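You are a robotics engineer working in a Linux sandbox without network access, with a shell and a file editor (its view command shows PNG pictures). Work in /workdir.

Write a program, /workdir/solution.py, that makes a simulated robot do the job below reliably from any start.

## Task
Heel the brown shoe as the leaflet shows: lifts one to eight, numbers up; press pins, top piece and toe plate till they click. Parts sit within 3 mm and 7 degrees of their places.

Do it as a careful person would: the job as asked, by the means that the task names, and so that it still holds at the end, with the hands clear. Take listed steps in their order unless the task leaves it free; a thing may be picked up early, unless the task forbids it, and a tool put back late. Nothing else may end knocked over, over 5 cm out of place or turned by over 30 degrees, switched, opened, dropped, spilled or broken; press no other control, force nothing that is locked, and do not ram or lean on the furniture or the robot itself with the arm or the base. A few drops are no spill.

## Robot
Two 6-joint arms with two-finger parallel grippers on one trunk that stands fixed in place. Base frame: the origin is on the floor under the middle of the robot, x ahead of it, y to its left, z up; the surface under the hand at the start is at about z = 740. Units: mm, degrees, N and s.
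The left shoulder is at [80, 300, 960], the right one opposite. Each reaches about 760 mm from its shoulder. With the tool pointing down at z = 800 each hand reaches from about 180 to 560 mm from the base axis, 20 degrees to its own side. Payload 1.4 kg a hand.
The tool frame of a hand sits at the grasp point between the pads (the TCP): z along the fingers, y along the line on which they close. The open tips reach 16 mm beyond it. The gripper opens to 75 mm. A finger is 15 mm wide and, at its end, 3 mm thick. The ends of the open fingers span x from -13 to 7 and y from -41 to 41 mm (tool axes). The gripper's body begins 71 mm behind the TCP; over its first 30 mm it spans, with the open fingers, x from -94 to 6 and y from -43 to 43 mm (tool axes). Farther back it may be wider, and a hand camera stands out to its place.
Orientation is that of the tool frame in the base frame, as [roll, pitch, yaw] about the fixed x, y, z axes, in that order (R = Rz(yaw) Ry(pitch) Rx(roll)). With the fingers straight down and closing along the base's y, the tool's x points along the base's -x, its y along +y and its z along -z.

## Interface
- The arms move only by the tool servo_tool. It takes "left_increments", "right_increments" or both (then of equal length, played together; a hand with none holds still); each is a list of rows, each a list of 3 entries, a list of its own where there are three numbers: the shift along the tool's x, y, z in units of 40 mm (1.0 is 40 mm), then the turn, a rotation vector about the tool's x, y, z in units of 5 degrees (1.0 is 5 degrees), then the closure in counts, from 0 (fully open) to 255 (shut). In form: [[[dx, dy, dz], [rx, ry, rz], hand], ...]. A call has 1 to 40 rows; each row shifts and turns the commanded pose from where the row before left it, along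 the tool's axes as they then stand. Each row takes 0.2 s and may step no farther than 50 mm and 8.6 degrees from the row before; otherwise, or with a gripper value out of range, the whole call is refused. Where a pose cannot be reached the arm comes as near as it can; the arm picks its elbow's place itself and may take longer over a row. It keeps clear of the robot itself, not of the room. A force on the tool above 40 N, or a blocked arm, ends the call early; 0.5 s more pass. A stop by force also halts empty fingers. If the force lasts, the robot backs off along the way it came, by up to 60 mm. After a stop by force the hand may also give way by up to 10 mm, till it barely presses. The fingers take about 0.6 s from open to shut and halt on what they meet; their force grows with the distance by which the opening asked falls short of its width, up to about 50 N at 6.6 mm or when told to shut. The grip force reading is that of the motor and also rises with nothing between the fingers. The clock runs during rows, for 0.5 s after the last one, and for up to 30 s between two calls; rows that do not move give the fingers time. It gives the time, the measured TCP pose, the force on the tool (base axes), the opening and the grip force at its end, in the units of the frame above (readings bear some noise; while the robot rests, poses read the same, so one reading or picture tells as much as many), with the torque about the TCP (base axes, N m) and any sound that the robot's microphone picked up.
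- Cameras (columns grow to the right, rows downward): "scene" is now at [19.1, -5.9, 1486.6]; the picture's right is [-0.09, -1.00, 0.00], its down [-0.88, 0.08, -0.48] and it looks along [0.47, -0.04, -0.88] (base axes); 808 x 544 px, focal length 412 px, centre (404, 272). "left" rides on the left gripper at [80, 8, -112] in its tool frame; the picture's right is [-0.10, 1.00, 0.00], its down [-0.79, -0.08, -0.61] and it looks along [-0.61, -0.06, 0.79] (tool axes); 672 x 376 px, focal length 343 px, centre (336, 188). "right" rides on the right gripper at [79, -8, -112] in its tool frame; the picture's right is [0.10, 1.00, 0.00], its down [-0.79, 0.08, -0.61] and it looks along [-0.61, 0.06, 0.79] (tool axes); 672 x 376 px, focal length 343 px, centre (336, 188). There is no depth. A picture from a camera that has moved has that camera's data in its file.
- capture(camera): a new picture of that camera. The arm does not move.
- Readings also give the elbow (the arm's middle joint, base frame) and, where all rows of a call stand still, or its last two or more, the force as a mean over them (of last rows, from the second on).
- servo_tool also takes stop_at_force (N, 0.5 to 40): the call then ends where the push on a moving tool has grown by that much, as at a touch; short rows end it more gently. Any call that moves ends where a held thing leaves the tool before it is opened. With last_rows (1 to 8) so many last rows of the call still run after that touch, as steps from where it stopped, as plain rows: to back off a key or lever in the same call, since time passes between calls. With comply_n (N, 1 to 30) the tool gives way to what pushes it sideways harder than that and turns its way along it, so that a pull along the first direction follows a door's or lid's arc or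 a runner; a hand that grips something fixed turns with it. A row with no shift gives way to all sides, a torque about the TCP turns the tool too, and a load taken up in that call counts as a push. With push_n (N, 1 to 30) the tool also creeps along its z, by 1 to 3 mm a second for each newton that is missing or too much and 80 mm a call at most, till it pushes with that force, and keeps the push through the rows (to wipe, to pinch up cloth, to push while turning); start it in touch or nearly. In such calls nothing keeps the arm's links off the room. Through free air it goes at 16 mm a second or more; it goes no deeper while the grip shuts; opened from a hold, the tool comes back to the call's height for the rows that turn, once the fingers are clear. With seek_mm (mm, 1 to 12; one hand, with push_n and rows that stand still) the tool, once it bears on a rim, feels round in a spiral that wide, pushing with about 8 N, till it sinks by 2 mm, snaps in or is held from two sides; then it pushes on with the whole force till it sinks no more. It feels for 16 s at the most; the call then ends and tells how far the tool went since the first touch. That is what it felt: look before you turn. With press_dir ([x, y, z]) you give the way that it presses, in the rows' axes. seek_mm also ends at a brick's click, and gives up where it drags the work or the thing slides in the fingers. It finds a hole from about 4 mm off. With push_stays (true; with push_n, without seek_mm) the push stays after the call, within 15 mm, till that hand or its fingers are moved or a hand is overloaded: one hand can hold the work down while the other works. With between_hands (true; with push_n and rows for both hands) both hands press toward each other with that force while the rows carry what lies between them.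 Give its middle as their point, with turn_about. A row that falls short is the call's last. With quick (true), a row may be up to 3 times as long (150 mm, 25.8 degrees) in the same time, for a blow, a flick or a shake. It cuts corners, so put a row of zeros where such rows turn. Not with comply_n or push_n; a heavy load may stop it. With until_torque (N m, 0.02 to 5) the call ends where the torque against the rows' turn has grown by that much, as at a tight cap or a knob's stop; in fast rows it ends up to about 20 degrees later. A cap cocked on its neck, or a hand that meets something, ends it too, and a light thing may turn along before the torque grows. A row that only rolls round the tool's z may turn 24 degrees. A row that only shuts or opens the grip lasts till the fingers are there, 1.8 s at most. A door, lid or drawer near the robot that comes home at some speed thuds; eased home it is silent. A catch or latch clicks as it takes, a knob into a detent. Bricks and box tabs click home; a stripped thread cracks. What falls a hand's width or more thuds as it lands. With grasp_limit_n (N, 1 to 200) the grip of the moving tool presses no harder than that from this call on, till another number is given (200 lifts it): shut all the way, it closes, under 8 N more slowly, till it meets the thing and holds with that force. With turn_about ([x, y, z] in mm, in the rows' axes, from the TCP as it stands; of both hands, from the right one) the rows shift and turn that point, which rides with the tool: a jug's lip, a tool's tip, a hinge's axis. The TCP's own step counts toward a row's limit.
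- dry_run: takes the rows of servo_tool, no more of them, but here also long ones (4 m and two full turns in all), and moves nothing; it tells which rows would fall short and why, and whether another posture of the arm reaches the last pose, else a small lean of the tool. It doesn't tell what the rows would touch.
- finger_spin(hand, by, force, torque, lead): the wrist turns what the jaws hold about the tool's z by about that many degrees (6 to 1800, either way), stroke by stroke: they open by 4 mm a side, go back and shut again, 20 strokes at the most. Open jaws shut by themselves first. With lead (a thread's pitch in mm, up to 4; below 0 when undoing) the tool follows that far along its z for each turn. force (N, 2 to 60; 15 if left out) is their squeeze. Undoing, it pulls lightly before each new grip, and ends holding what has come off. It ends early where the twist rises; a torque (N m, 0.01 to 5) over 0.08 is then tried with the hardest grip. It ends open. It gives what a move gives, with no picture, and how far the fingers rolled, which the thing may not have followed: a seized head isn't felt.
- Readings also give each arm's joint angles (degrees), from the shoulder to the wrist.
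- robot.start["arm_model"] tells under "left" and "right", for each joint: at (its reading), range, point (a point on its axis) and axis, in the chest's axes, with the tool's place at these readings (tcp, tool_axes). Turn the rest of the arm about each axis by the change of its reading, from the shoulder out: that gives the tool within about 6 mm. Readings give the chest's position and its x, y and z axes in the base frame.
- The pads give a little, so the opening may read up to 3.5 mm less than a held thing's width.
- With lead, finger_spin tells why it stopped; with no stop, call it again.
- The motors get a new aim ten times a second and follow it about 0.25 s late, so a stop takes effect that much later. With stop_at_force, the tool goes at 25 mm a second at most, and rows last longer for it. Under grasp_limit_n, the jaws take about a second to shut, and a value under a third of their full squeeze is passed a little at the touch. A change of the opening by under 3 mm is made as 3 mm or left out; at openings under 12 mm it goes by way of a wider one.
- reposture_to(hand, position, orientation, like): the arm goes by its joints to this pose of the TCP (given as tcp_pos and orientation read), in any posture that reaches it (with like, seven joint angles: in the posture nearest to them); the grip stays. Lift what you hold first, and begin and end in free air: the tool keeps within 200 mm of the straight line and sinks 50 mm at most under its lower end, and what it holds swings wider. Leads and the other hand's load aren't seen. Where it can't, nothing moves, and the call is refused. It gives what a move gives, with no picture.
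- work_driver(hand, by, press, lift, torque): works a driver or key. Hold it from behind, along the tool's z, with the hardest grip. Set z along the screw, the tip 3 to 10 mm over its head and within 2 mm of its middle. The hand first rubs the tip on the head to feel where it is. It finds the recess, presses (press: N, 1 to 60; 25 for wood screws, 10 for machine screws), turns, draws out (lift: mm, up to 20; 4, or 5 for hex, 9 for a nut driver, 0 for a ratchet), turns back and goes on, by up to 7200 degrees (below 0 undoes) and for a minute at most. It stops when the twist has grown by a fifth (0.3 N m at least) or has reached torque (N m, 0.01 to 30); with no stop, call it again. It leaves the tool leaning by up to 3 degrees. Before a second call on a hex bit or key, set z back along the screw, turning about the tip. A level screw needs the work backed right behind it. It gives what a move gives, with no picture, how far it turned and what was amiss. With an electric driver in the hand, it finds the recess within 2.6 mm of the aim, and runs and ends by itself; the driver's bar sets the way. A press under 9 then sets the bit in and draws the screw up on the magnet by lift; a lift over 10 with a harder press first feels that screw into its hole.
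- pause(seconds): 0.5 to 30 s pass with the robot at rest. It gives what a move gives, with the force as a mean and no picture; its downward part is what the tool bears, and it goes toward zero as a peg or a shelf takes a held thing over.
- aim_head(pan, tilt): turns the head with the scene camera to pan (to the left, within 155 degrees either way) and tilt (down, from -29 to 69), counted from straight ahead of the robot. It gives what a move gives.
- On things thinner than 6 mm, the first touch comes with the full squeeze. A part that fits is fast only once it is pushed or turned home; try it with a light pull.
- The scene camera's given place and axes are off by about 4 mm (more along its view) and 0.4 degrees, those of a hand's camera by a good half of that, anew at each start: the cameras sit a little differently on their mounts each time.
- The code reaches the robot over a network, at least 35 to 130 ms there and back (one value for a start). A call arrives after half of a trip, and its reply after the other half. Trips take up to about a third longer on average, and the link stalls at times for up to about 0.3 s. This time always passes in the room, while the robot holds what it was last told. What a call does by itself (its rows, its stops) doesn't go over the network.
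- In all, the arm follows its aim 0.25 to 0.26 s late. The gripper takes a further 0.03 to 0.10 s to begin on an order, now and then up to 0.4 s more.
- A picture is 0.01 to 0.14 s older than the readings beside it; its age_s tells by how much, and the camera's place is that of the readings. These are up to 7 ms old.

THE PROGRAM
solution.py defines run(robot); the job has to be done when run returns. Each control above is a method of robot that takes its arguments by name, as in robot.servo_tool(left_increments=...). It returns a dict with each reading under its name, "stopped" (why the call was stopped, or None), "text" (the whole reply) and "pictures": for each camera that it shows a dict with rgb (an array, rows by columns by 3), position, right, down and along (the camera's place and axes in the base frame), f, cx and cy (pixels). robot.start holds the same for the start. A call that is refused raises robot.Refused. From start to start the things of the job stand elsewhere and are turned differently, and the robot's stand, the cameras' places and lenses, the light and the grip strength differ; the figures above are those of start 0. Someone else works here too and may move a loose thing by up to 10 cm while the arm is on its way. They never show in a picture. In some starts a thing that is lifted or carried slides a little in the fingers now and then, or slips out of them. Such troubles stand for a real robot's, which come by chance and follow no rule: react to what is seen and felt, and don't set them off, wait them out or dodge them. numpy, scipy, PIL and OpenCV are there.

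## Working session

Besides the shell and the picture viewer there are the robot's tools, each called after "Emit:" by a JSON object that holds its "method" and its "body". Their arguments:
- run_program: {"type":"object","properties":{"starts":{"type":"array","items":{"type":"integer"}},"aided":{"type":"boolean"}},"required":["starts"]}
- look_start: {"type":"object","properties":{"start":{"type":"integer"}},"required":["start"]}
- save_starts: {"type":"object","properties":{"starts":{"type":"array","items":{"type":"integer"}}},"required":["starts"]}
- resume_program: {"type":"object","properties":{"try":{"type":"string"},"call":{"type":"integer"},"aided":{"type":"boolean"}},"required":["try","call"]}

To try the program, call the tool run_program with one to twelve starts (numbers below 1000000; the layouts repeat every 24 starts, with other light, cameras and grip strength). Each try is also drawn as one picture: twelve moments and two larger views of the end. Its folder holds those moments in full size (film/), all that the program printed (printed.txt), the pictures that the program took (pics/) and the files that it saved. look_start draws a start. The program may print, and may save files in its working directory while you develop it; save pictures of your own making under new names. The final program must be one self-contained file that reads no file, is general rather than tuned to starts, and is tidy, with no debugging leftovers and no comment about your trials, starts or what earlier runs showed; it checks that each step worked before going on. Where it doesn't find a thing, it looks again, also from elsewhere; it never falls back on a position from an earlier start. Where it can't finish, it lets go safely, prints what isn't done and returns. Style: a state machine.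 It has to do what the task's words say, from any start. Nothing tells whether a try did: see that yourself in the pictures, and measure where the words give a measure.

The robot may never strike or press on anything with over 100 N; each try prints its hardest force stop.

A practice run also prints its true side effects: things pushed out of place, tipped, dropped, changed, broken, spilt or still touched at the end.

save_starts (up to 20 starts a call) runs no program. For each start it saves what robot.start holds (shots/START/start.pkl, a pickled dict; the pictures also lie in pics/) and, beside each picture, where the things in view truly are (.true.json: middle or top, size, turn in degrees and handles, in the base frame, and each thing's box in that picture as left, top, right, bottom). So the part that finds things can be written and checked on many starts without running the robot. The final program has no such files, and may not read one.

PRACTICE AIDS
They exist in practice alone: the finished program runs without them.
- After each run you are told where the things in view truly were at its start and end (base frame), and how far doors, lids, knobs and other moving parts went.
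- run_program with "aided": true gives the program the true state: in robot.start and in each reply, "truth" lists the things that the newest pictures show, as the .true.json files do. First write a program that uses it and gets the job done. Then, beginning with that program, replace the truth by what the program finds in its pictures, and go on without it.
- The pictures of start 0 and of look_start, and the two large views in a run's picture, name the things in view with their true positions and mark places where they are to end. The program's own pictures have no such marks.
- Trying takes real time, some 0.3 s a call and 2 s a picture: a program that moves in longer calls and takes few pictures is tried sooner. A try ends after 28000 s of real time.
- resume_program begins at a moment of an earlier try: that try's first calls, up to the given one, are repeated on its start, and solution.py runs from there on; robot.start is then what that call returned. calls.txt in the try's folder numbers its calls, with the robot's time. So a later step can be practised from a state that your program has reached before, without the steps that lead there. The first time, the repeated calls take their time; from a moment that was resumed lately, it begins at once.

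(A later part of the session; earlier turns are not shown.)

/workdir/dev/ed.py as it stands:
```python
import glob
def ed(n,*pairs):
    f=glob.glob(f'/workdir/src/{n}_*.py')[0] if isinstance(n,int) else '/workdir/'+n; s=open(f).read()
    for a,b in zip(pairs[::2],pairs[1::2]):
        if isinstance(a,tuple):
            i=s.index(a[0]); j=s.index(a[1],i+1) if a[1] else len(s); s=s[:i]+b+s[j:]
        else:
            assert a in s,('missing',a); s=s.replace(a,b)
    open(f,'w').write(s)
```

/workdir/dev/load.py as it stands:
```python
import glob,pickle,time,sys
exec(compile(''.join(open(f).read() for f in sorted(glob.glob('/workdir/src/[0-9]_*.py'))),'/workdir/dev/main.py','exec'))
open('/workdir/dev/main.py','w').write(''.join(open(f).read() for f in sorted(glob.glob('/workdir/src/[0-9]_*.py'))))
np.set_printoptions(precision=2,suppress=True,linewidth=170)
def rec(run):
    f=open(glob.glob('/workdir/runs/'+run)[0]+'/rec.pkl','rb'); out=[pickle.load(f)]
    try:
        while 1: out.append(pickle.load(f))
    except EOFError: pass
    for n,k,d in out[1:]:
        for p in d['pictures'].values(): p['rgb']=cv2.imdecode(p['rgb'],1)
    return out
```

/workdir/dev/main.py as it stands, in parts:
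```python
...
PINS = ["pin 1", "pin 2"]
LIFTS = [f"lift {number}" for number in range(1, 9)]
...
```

```bash
cd /workdir; cat src/7_*.py; cat dev/tail.py dev/build.sh
```

```text
# ---------------------------------------------------------------- choosing an arm and a grip

class Seat(NamedTuple):
    """Where a part belongs, and how it gets there."""
    frame: np.ndarray
    entry: float = 0.0  # so far above its place it begins to engage
    bite: float = -4.0  # so much lower it has to get under a light touch


PIN_TOP = PIN_LENGTH - PIN_DEPTH
SEATS = {  # on the shoe, in the leaflet's order
    **{name: Seat(shift(x, 0, -PIN_DEPTH), PIN_DEPTH) for name, x in zip(PINS, (-HOLE_X, HOLE_X))},
    **{name: Seat(shift(z=(below + 1) * LIFT_PITCH), PIN_TOP - below * LIFT_PITCH, 3.2)
       for below, name in enumerate(LIFTS)},
    "top piece": Seat(shift(z=PIN_TOP - SOCKET_DEPTH + TOP_THICKNESS), SOCKET_DEPTH, 1.1),
    "toe plate": Seat(shift(*TOE + PLATE_THICKNESS * UP), PEG_LENGTH, 1.8)}


class Plan(NamedTuple):
    """Which arm takes a part, with which pose of the tool on the part, and where it puts it."""
    arm: Arm
    grasp: np.ndarray
    base: Body
    seat: Seat


def opening_for(part):
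    return 22 if part.name in PINS else min(part.shape.size[0] + 13, 75)


def grasps(arm, part, frame):
    """Poses of the tool on the part, each with its tilt. Flat parts are held by their two ends."""
    ahead = arm.facing(frame) - heading(frame[:3, 0])
    if part.name in PINS:
        point, yaws = 36 * UP, [ahead]
    else:
        point = part.shape.middle - UP * (0.4 if part.name == "toe plate" else 2.6)
        yaws = [yaw for yaw in (-90, 90) if np.cos((yaw - ahead) * RAD) > -0.6]
    return [(hand_pose(point, yaw, tilt), tilt) for yaw in yaws for tilt in range(-5, 50, 3)]


def strain(bench, arm, frame, height, room=None):
    """How awkward it is to work at that pose and up to that height above it; infinite if it can't be."""
    gap = room(frame) if room else np.inf
    apart = arm.outward * frame[1, 3] + bench.other(arm).berth
    if gap < 4 or apart < 150:
        return np.inf
    comfort = min(arm.comfort(arm.angles_for(raised(frame, rise))) for rise in (0, height))
    return np.inf if comfort < 5 else 3 * max(16 - comfort, 0) + 1.5 * max(18 - gap, 0) + 2 * max(200 - apart, 0)


def easiest(bench, part, start, goals, shunned=()):
    """The cost and plan of the easiest way from start to one of the goals (added cost, base, seat).
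    Plans that are like the shunned ones count as less easy."""
    room = bench.room_for(bench.bulk(opening_for(part)))
    plans = []
    for arm in bench.arms:
        for grasp, tilt in grasps(arm, part, start):
            cost = abs(tilt - 22) * (1 if part.name in LIFTS else 2) + strain(bench, arm, start @ grasp, 40, room)
            cost += sum(10 + 20 * np.allclose(plan.grasp[2], grasp[2]) for plan in shunned if plan.arm is arm)
            for added, base, seat in goals if cost < np.inf else ():
                if part.name in PINS:
                    home = base.frame @ seat.frame
                    seat = seat._replace(frame=seat.frame @ spin(z=arm.facing(home) - heading((home @ grasp)[:3, 2])))
                added += strain(bench, arm, base.frame @ seat.frame @ grasp, seat.entry + 22, room)
                plans.append((cost + added, Plan(arm, grasp, base, seat)))
    return min(plans, key=lambda entry: entry[0], default=(np.inf, None))


def make_plan(bench, part, shunned):
    """The way to the part's seat, or else to the pin block, from where a new grip takes it on."""
    home = (0, bench.shoe, SEATS[part.name])
    cost, plan = easiest(bench, part, part.frame, [home], shunned)
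    detour = 200 if part.name == "toe plate" else 45
    if cost > detour and part.name not in PINS and np.linalg.norm((part.frame - bench.block.frame)[:2, 3]) > 30:
        square = heading(bench.shoe.frame[:3, 0]) - heading(bench.block.frame[:3, 0])
        rests = {yaw: Seat(shift(z=part.shape.thickness) @ spin(z=square + yaw) @ shift(*-part.shape.middle))
                 for yaw in (0, 40, -40, 80, -80)}
        goals = [(detour + 2 * abs(yaw) + easiest(bench, part, bench.block.frame @ rest.frame, [home])[0],
                  bench.block, rest) for yaw, rest in rests.items()]
        cost, plan = easiest(bench, part, part.frame, [home, *goals], shunned)
    if cost == np.inf:
        raise Missing(part, "out of reach")
    return plan


def pressing_pose(bench, part):
    """The arm that presses best on the part with its fingertips, and its tool's pose on the part."""
    choices = []
    for arm in bench.arms:
        yaw = -90 if part.name in LIFTS else arm.facing(part.frame) - heading(part.frame[:3, 0])
        for tilt in range(10, 47, 3):
            touch = hand_pose(FINGERTIP_RADIUS * UP, yaw, tilt)
            choices.append((3 * tilt + strain(bench, arm, levelled(part.frame) @ touch, 20), arm, touch))
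    return min(choices, key=lambda choice: choice[0])[1:]


# ---------------------------------------------------------------- the job

class State(enum.Enum):
    SURVEY = enum.auto()
    LOCATE = enum.auto()
    REACH = enum.auto()
    GRASP = enum.auto()
    OFFER = enum.auto()
    SLIDE = enum.auto()
    PUSH = enum.auto()
    RELEASE = enum.auto()
    CHECK = enum.auto()
    PRESS = enum.auto()
    ADVANCE = enum.auto()
    RECOVER = enum.auto()
    PUT_BACK = enum.auto()
    LEAVE = enum.auto()
    END = enum.auto()


class Job:
    """The state machine. Each state is a method that gives the next state or raises a Setback."""
    MOST_SETBACKS = 10
    # Where to aim, ahead and aside, as one offer after another misses. A held part looks a little too far off.
    AIMS = [(0.7, 0), (1.6, 0), (0, 0), (1, 0.8), (1, -0.8), (2.3, 0), (-0.8, 0),
            (0, 0.8), (0, -0.8), (1.8, 0.8), (1.8, -0.8)]

    def __init__(self, robot):
        self.bench = Bench(robot)
        self.to_do = [self.bench.things[name] for name in SEATS]
        self.arm = self.bench.arms[0]
        self.taken_at = self.setback = None
        self.begin(self.to_do[0])

    def begin(self, part):
        self.part, self.plan, self.clicked, self.shunned = part, None, False, []
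        self.setbacks = self.misses = self.touch_ups = 0

    def run(self, state=State.SURVEY):
        while state is not State.END and self.setbacks < self.MOST_SETBACKS + 3:
            try:
                state = getattr(self, state.name.lower())()
            except Setback as setback:
                self.setback, state = setback, State.RECOVER
                self.setbacks = max(self.setbacks + 1, self.MOST_SETBACKS * isinstance(setback, DeadEnd))
        if self.to_do:
            print(f"Stopped: {self.setback}. Not done: {', '.join(part.name for part in self.to_do)}.")

    def survey(self):
        self.bench.rise()
        self.bench.sweep(Bench.FIRST_VIEWS)
        self.bench.sweep(Bench.MORE_VIEWS, [thing for thing in self.bench.things.values() if thing.name not in PINS])
        self.bench.choose_berths()
        return State.LOCATE

    def locate(self):
        """Searches for what is needed and not known."""
        bench, part = self.bench, self.part
        for thing in (bench.shoe, bench.block):
            if not thing.located:
                bench.search(thing)
        for pin, x in zip(bench.pins, (-BLOCK_HOLE_X, BLOCK_HOLE_X)):
            if pin.frame is None:
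                pin.put(bench.block, shift(x, 0, -BLOCK_HEIGHT), [0.3, 0.3, 0.3, 1, 1, 0])
                pin.shape.sunk = BLOCK_HEIGHT
        if not part.located:
            bench.search(part)
        if part.parent is bench.shoe:
            return State.CHECK
        return State.OFFER if part.parent is self.arm else State.REACH

    def reach(self):
        """Brings the open fingers round the part; by touch, unless it stands free on its rest."""
        bench, part = self.bench, self.part
        self.plan = make_plan(bench, part, self.shunned)
        arm, grasp = self.arm, _ = self.plan[:2]
        arm.grip(opening_for(part))
        bench.travel(arm, raised(part.frame @ grasp, 35 if part.name in PINS else 24), exactly=True)
        bench.expect(arm, part)
        underside = carry(part.frame, part.shape.corners)[:, 2].min()
        if part.name in PINS or (abs(underside - BOARD_Z - REST_HEIGHT) < 4 and self.setbacks % 2 == 0
                                 and arm.comfort(arm.angles_for(part.frame @ grasp)) > 10):
            self.line_up(self.aim_of_grasp, [part], [1.2, 1.5, 0.8, 1.5, 3, 2.5], 0)
        else:
            arm.swing(-self.line_up(lambda: self.aim_of_grasp(4), [part], [1.2, 1, 2.5, 1.5, 3, 2.5], 7) - 5)
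        return State.GRASP

    def grasp(self):
        """Shuts the fingers on the part; a little higher each time that they meet its rest instead."""
        bench, part, (arm, grasp, _, _) = self.bench, self.part, self.plan
        for rise in np.arange(0, 3, 0.55):
            if rise:
                arm.grip(opening_for(part))
                arm.approach(*self.aim_of_grasp(rise), [1.5, 1.5, 0.25, 1.5, 3, 2.5])
            arm.grip(0, grasp_limit_n=200 if part.name in (*PINS, "top piece") else 20)
            if not 0.7 < arm.opening - part.shape.size[0] < 4:
                break
        if not self.holds():
            raise Missing(part)
        self.taken_at = arm.frame
        if part.name in PINS:
            part.loosen([0.3, 0.3, 0.1, 1.5, 1.5, 0])
            bench.expect(arm)
            part.hand_to(arm, [0.4, 0.4, 0.3, 1, 1, 0])
            part.shape.sunk = 0
        else:
            part.hand_to(arm, [3, 1, 1.2, 3, 2, 4])
            squared_by_jaws = Match(inverse(grasp), np.diag(np.square([0.3, 20, 20, 30, 1.5, 0.7])))
            bench.world.room.learn(arm, part, squared_by_jaws)
        return State.SLIDE if self.clicked else State.OFFER

    def offer(self):
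        """Lowers the part lightly onto its place, and looks whether it has begun to go on."""
        bench, part, (arm, _, base, seat) = self.bench, self.part, self.plan
        goal, spot = self.aim_of_offer()
        bench.travel(arm, raised(goal, 22) @ inverse(spot), exactly=True)
        self.require_hold()
        bench.expect(arm, part, base)
        leeway = [0.5, 0.6, 3.5, 2.5, 1.5, 1.2] if seat.entry else [3, 2, 3, 3, 2, 4]
        if part.name in PINS:
            leeway = [0.6, 0.6, 3.5, 1.5, 1.5, 8]
        height = self.line_up(self.aim_of_offer, [part, base] if seat.entry else [], leeway, 8)
        arm.swing(-height - min(seat.entry, 7))
        if base is bench.block:
            return State.RELEASE
        bench.world.jostle()
        with contextlib.suppress(Missing):
            bench.expect(arm, part)
        if step_between(base.frame @ seat.frame, part.frame)[2] > seat.entry - seat.bite:
            return self.miss(f"the {part.name} does not go on")
        if part.name in LIFTS:
            return State.SLIDE
        return State.RELEASE if part.name == "toe plate" else State.PUSH

    def slide(self):
        """Takes the held part down the pins as far as it has yet to go, and turns it square to the shoe."""
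        arm, frame, home = self.arm, self.part.frame, self.bench.shoe.frame @ self.plan.seat.frame
        miss = step_between(home, frame)
        goal = raised(home, 2) if miss[2] > 6 else frame @ spin(z=-miss[5])
        angles = arm.angles_for(goal @ inverse(frame) @ arm.frame)
        if angles is not None:
            with contextlib.suppress(Setback):
                arm.play(arm.line(arm.aim_angles, angles, 8))
        return State.RELEASE

    def push(self):
        """Presses the held part home."""
        self.clicked = self.arm.push(28)
        if not self.clicked:
            return self.miss(f"the {self.part.name} does not click")
        if self.part.name in PINS:
            return State.RELEASE
        self.bench.expect(self.arm, self.part)
        return State.SLIDE

    def release(self):
        bench, part, (arm, _, base, seat) = self.bench, self.part, self.plan
        if base is bench.shoe:
            self.assume_seated()
        else:
            part.put(bench.world.room, base.frame @ seat.frame, [3, 3, 1, 0.5, 0.5, 4])
        arm.grip(arm.opening + 11)
        return State.CHECK if base is bench.shoe else State.REACH

    def check(self):
        """Looks whether the part sits in its place."""
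        part, seat = self.part, SEATS[self.part.name]
        if not any(self.seen_on_shoe(distance, yaw) for distance, yaw in ((205, 0), (190, -20), (230, 20))):
            raise Missing(part)
        miss = step_between(self.bench.shoe.frame @ seat.frame, part.frame)
        if not self.clicked and (miss[2] > seat.entry - seat.bite or np.linalg.norm(miss[:2]) > 4):
            part.hand_to(self.bench.world.room, np.ones(6))
            raise Setback(f"the {part.name} lies beside its place")
        if part.name == "top piece" and self.clicked and abs(miss[5]) > 4 + self.touch_ups:
            self.touch_ups += 1
            return State.REACH
        lies_flat = miss[2] < 1.5 + 0.5 * self.touch_ups and lean_of(step(miss)) < 3 + self.touch_ups
        return State.ADVANCE if self.clicked or (part.name in LIFTS and lies_flat) else State.PRESS

    def press(self):
        """Presses a flat part home with the fingertips; on a lift they straddle the pins."""
        bench, part = self.bench, self.part
        self.touch_ups += 1
        if self.touch_ups > 4:
            raise DeadEnd(f"the {part.name} does not go home")
        arm, touch = self.arm, _ = pressing_pose(bench, part)
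        tip = shift(*FINGERTIP)
        arm.grip(34 if part.name in LIFTS else 0)
        bench.travel(arm, raised(levelled(part.frame) @ touch, 20), exactly=True)
        bench.expect(arm, part)
        height = self.line_up(lambda: (levelled(part.frame) @ touch @ tip, tip), [], [1.5, 1.5, 3, 3, 4, 5], 7)
        arm.swing(-height - 1)
        self.clicked = arm.push(8 if part.name in LIFTS else 28)
        self.assume_seated()
        return State.CHECK

    def advance(self):
        """Ticks the part off and turns to the next."""
        self.to_do.remove(self.part)
        if not self.to_do:
            return State.LEAVE
        self.bench.world.jostle()
        self.bench.expect(self.arm)
        self.begin(self.to_do[0])
        return State.LOCATE

    def recover(self):
        """Gives up what has proved wrong, and gets the hand clear."""
        bench, arm, part = self.bench, self.arm, self.part
        if self.clicked and part.parent is arm:
            return State.RELEASE
        self.shunned += [self.plan] if self.plan else []
        if isinstance(self.setback, Missing) and not (self.setback.thing is part and self.clicked):
            bench.mistrust(self.setback.thing)
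        if part.parent is arm:
            arm.grip(0)
            if not self.holds():
                part.forget()
        if part.parent is not arm:
            arm.grip(opening_for(part))
        arm.swing(12)
        if part.parent is arm and (self.exhausted or self.setbacks % 2 == 0 and part.name not in PINS):
            return State.PUT_BACK
        return State.LEAVE if self.exhausted or not self.to_do else State.LOCATE

    def put_back(self):
        """Lays the held part down where it was taken, for a fresh grip or for good."""
        arm, part = self.arm, self.part
        self.bench.travel(arm, raised(self.taken_at, 22), exactly=True)
        arm.approach(arm.swung(self.taken_at, 20), np.eye(4), [1, 1, 3, 2, 2, 2])
        arm.swing(self.taken_at[2, 3] - arm.frame[2, 3])
        part.put(self.bench.world.room, levelled(part.frame), [3, 3, 3, 2, 2, 4])
        arm.grip(arm.opening + 11)
        return State.LEAVE if self.exhausted else State.LOCATE

    def leave(self):
        for arm in (self.arm, self.bench.other(self.arm)):
            self.bench.park(arm)
        return State.END

    @property
    def exhausted(self):
        return self.setbacks >= self.MOST_SETBACKS

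    def holds(self):
        width = self.part.shape.size[0]
        return max(width - 5, width / 3) < self.arm.opening < width + 2

    def require_hold(self):
        if not self.holds():
            raise Setback(f"the {self.part.name} has slipped out of the fingers")

    def aim_of_grasp(self, rise=0):
        """Where the fingertips are to take the part, and their frame on the hand."""
        tip = shift(*FINGERTIP)
        return raised(self.part.frame @ self.plan.grasp @ tip, rise), tip

    def aim_of_offer(self):
        """Where the held part is to begin to engage, and its frame on the hand."""
        part, (arm, grasp, base, seat) = self.part, self.plan
        goal = raised(seat.frame, seat.entry)
        if seat.entry and part.name in (*LIFTS, "top piece"):
            goal = self.bench.world.pin_tops() @ goal
        ahead, aside = self.AIMS[self.misses % len(self.AIMS)]
        offset = turn(UP * heading(grasp[:3, 2])) @ (ahead, aside, 0)
        return base.frame @ goal @ shift(*offset), inverse(arm.frame) @ part.frame

    def miss(self, reason):
        """Draws back for another offer; every few misses count as a setback."""
        self.misses += 1
        self.bench.world.jostle()
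        if self.misses % 4 == 0:
            raise Setback(reason)
        self.arm.swing(10)
        return State.OFFER

    def assume_seated(self):
        shoe, part = self.bench.shoe, self.part
        part.put(shoe, SEATS[part.name].frame, [0.2, 0.2, 1, 1, 1, 0] if part.name in PINS else [1, 1, 2, 2, 2, 2.5])
        shoe.loosen([1, 1, 0, 0, 0, 0.5])
        if part.name in PINS:
            part.shape.sunk = PIN_DEPTH

    def seen_on_shoe(self, distance, yaw):
        """Whether the part, and not the lift under it, shows at its place from that distance and side."""
        bench, part, arm = self.bench, self.part, self.arm
        home = bench.shoe.frame @ SEATS[part.name].frame
        bench.travel(arm, bench.view_of(arm, (*home[:2, 3], bench.shoe.frame[2, 3] + 22), distance, yaw))
        try:
            picture = bench.expect(arm, bench.shoe, part)
        except Missing as missing:
            if missing.thing is part:
                return False
            raise
        return part.name not in LIFTS or picture.number(inverse(arm.camera.frame) @ part.frame) == part.shape.face

    def line_up(self, aim, watched, leeway, gap):
        """Brings a frame on the hand to that gap over its goal, as the pictures show both.
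        aim gives the goal and the frame. The result is the gap that was reached."""
        arm, leeway = self.arm, np.array(leeway)
        for patience in (1.1, 1.2, 1.3, 1.5, 1.7, 2, 2.5):
            goal, spot = aim()
            arm.approach(arm.swung(goal, gap), spot, leeway)
            self.bench.expect(arm, *watched)
            goal, spot = aim()
            height = (arm.frame @ spot - goal)[2, 3]
            miss = step_between(goal, raised(arm.swung(arm.frame @ spot, -height), height - gap))
            if (np.abs(miss) < patience * leeway).all():
                return height
        raise Setback("the hand does not come to rest in its place")


def run(robot):
    Job(robot).run()


# ======== development harness
import pickle as _pk, time as _tm, traceback as _tb, os as _os
np.set_printoptions(precision=2, suppress=True, linewidth=200)
class _Log:
    f=None; calls=0; pics=0; truth={}; clock=0; replies=[]; t0=_tm.time()
def say(*a): print('[%d %.0f]'%(_Log.calls,_Log.clock),*a,file=_Log.f,flush=True)
class _Robot:
    def __init__(s,r): s.r=r; s.start=r.start; s.Refused=r.Refused
    def __getattr__(s,name):
        def call(**kw):
            _Log.calls+=1
            d=getattr(s.r,name)(**kw); _Log.clock=d.get('clock',_Log.clock)
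            if d.get('truth'): _Log.truth={t['name']:t for t in d['truth']}; _Log.pins=[t for t in d['truth'] if 'pin' in t['name']]
            e=dict(d); e['pictures']={k:{**v,'rgb':cv2.imencode('.png',np.asarray(v['rgb']))[1]} for k,v in d.get('pictures',{}).items()}
            _pk.dump((name,kw,e),_Log.rec); _Log.rec.flush()
            odd={k:v for k,v in d.items() if not k.startswith(('left_','right_','chest','clock','text','pictures','truth','head','taken','stops so','stopped in')) and 'joints allow' not in k and v is not None}
            if odd: say('!!',name,odd)
            return d
        return call
def _overlay(world,hand,picture,tag=''):
    im=cv2.resize(np.clip(picture.colours[...,::-1],0,255).astype(np.uint8),None,fx=2,fy=2,interpolation=cv2.INTER_CUBIC)
    for t in world.known():
        for u in picture.outline(t.shape,inverse(hand.camera.frame)@t.frame,world.hidden(hand,picture,t))[0]:
            cv2.circle(im,tuple(int(round(x*2+.5)) for x in u),0,(0,255,0),-1)
    cv2.putText(im,'%d %s'%(_Log.calls,tag),(5,570),0,.8,(0,255,255),2); cv2.imwrite('o%03d.jpg'%_Log.calls,im,[1,92])
def _wrap(cls,name,after):
    old=getattr(cls,name)
    def new(s,*a,**k):
        r=old(s,*a,**k); after(s,r,*a,**k); return r
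    setattr(cls,name,new)
_notes=[]
_wrap(Hand,'read',lambda s,r,reply:setattr(s,'force',np.array(reply.get(s.name+'_mean force',reply[s.name+'_force']),float)))
Arm.astray=False
def _m(s,m,hand,picture,body):
    if m and body is not hand: _notes.append((body,m.share,m.seen,step_between(inverse(hand.camera.frame)@body.frame,m.frame)))
_wrap(World,'match',_m)
def _ta(s,r,hand,picture,*a,**k):
    say('look',hand.name[0],' '.join('%s%s:%.2f/%.2f%s'%('' if b in r else '~',b.name.replace('lift ','L'),a,c,d.round(1) if b is getattr(_Log,'part',None) or b is s.shoe else '') for b,a,c,d in _notes)); _notes.clear()
    _overlay(s,hand,picture)
    if _Log.truth:
        def err(t):
            w=_true(t)
            if w is None or not t.parent: return None
            c=carry(t.frame,t.shape.middle-(UP*0 if t.name in PINS else UP*t.shape.thickness/2))
            return c-w['centre']
        top=[t for t in s.known() if t.parent is s.shoe or t is getattr(_Log,'part',None)]
        say('  est-true',' '.join('%s%s'%(t.name,err(t).round(1)) for t in top if err(t) is not None),'true',[(_true(t)['centre'],_true(t)['yaw'],_true(t)['tilt']) for t in top if t is getattr(_Log,'part',None) and _true(t)])
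def _true(t):
    if t.name in LIFTS: return _Log.truth.get('number %s heel lift'%'one two three four five six seven eight'.split()[LIFTS.index(t.name)])
    if t.name in PINS:
        c=[w for w in _Log.pins if t.parent and np.linalg.norm(carry(t.frame,t.shape.middle)-w['centre'])<9]; return c[0] if c else None
    return _Log.truth.get({'top piece':'rubber top piece'}.get(t.name,t.name))
_wrap(World,'track_all',_ta)
_wrap(World,'discover',lambda s,r,*a,**k:_notes.clear())
_wrap(World,'verify',lambda s,r,h,p,t,*a:r and say('found',t.name,t.frame[:3,3],'%.1f'%heading(t.frame[:3,0])))
_wrap(Arm,'settle',lambda s,r,goal,shaken=range(6),**k:say('  settle',list(shaken),s.angles.round(),'dq',s.angles-goal,'dp',s.chain.forward(s.angles)[0][:3,3]-s.chain.forward(goal)[0][:3,3]))
_run=run
import io as _io
def _dump(job,tag):
    class P(_pk.Pickler):
        def persistent_id(s,o):
            if isinstance(o,_Robot): return 'robot'
            if isinstance(o,Missing): return ('missing',o.thing.name)
            if isinstance(o,type) and globals().get(o.__name__) is o: return o.__name__
    b=_io.BytesIO(); P(b).dump(job); _pk.dump((_Log.calls,tag,b.getvalue()),_Log.states); _Log.states.flush()
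class _Seat(Seat):
    def __new__(c,*a): return Seat(*a[:3])
def _load(data,robot):
    class U(_pk.Unpickler):
        def persistent_load(s,i): return robot if i=='robot' else i if isinstance(i,tuple) else _Seat if i=='Seat' else globals()[i]
    job=U(_io.BytesIO(data)).load()
    if isinstance(job.setback,tuple): job.setback=Missing(job.bench.things[job.setback[1]])
    for n,t in job.bench.things.items():
        if n in PINS: SHAPES[n].sunk=t.shape.sunk
        t.shape=SHAPES[n]
    _Log.job=job
    if hasattr(job,'presses'): job.touch_ups=job.presses
    if job.plan and job.plan.seat.entry and job.part.name not in PINS: job.plan=job.plan._replace(seat=SEATS[job.part.name])
    return job
_wrap(Bench,'picture',lambda s,r,arm:_dump(_Log.job,'picture'))
def run(robot):
    _Log.f=open('log.txt','w'); _Log.rec=open('rec.pkl','wb'); _pk.dump(dict(robot.start),_Log.rec)
    _Log.states=open('states.pkl','wb')
    try:
        if '_RESUME' in globals():
            import zlib,base64
            A,tag,data,_Log.calls=_RESUME[min(_RESUME,key=lambda c:abs(c-robot.start['clock']))]
            job=_load(zlib.decompress(base64.b64decode(data)),_Robot(robot))
            for a in job.bench.arms: a.aim=np.array(A.get(a.name,a.aim))
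            if 'experiment' in globals(): _Log.part=job.part; experiment(job)
            else: job.run(State[tag.upper()])
        else: _run(_Robot(robot))
    except Exception: say(_tb.format_exc()); print(_tb.format_exc()[-500:])
    say('real time %.0f'%(_tm.time()-_Log.t0))

def _tops(s): return np.concatenate([carry(inverse(s.bench.shoe.frame)@p.frame,PIN_LENGTH*UP)[:2]-(x,0) for p,x in zip(s.bench.pins,(-11,11))]).round(1) if s.bench.pins[1].parent is s.bench.shoe else ''
def _res(s,tag): say('RES',tag,s.part.name,s.arm.name[0],'%.0f'%(180-lean_of(s.arm.frame)),'try',s.misses,'swung',_Log.swung.round(1),'seen',step_between(s.bench.shoe.frame@raised(s.plan.seat.frame,s.plan.seat.entry),s.part.frame)[[0,1,2,5]].round(1),'tops',_Log.tops)
_miss=Job.miss
def _miss2(s,reason):
    _res(s,'MISS' if 'go on' in reason else 'NOCLICK'); return _miss(s,reason)
Job.miss=_miss2
def _sw(s,r,h):
    j=_Log.job
    if h<0 and j.part.parent is s and j.plan.seat.entry:
        g=raised(j.plan.seat.frame,j.plan.seat.entry); _Log.tops=_tops(j)
        _Log.swung=step_between(j.bench.shoe.frame@(j.bench.world.pin_tops()@g if j.part.name in(*LIFTS,'top piece') else g),j.part.frame)[[0,1,2,5]]
_wrap(Arm,'swing',_sw)
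def _state(name):
    old=getattr(Job,name)
    def new(s):
        _Log.part=s.part; _Log.job=s; _dump(s,name)
        if name not in('advance','locate','release','slide','grasp'): say('==',name.upper(),s.part and s.part.name, s.setback if name=='recover' else '')
        try: r=old(s)
        except Setback as e: say('XX',name,s.part and s.part.name,e); raise
        if name=='grasp': say('opening',s.arm.opening)
        if name=='check': say('sits',s.part.name,step_between(s.bench.shoe.frame@SEATS[s.part.name].frame,s.part.frame))
        if name=='offer':
            say('inhand',step_between(inverse(s.plan.grasp),inverse(s.arm.frame)@s.part.frame))
            if r is not State.OFFER and s.plan.seat.entry: _res(s,'ON')
        if name=='advance' and s.bench.pins[1].parent is s.bench.shoe: say('tops',_tops(s))
        return r
    setattr(Job,name,new)
for _s in State:
    if hasattr(Job,_s.name.lower()): _state(_s.name.lower())
_mp=make_plan
def make_plan(bench,part,*a):
    p=_mp(bench,part,*a); T=part.frame@p.grasp; say('plan',part.name,p.arm.name,'tilt %.0f yaw %.0f'%(180-lean_of(T),heading(T[:3,1])-90),'z %.1f'%part.frame[2,3],'to',p.base.name,p.arm.angles_for(T).round(),p.arm.angles_for(p.base.frame@p.seat.frame@p.grasp).round()); return p
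def _where(s):
    j=_Log.job
    return step_between(j.plan.base.frame@j.plan.seat.frame,j.part.frame) if j.part.parent is s else carry(inverse(j.part.frame)@s.frame,FINGERTIP) if j.part.parent else ''
_wrap(Arm,'swing',lambda s,r,h:say('swing %.1f missing %.1f'%(h,r),_where(s),s.force))
_wrap(Arm,'grip',lambda s,r,o,**k:k and say('grip',s.opening,_where(s)))
_wrap(Arm,'bear',lambda s,r,f:say('  bear %.0f'%f,_where(s),s.force))
_wrap(Job,'line_up',lambda s,r,aim,*a:say('lined up',step_between(aim()[0],s.arm.swung(s.arm.frame@aim()[1],-r)),'%.1f'%r))
_wrap(World,'follow',lambda s,r,h,p,b:(say('follow',b.name,r,['%.2f/%.2f %s'%(a,c,d.round(1)) for _,a,c,d in _notes]),_notes.clear()))
Job.MOST_SETBACKS=4
cd /workdir; cat src/[0-9]_*.py dev/tail.py > solution.py
```

```bash
cd /workdir; sh dev/build.sh; cd dev; (python mock.py 1 | tail -5) & (python mock.py 10 | tail -5); wait; grep -c . /tmp/mock1/log.txt; grep "XX\|Trace" /tmp/mock1/log.txt /tmp/mock10/log.txt | head
```

```text
mock 10 done 12 calls 174 pics 96 sim 335 real 32
mock 1 done 12 calls 204 pics 105 sim 392 real 40
415
```

```bash
cd /workdir; python - <<'E'
import sys; sys.path.insert(0,'dev')
from ed import ed
ed(7,'''(self.exhausted or self.setbacks % 2 == 0 and part.name not in PINS)''','''(self.exhausted or self.setbacks % 2 == 0 and part.name in (*LIFTS, "top piece"))''')
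E
sh dev/build.sh; python -c "import solution"
```

```text
(no output)
```

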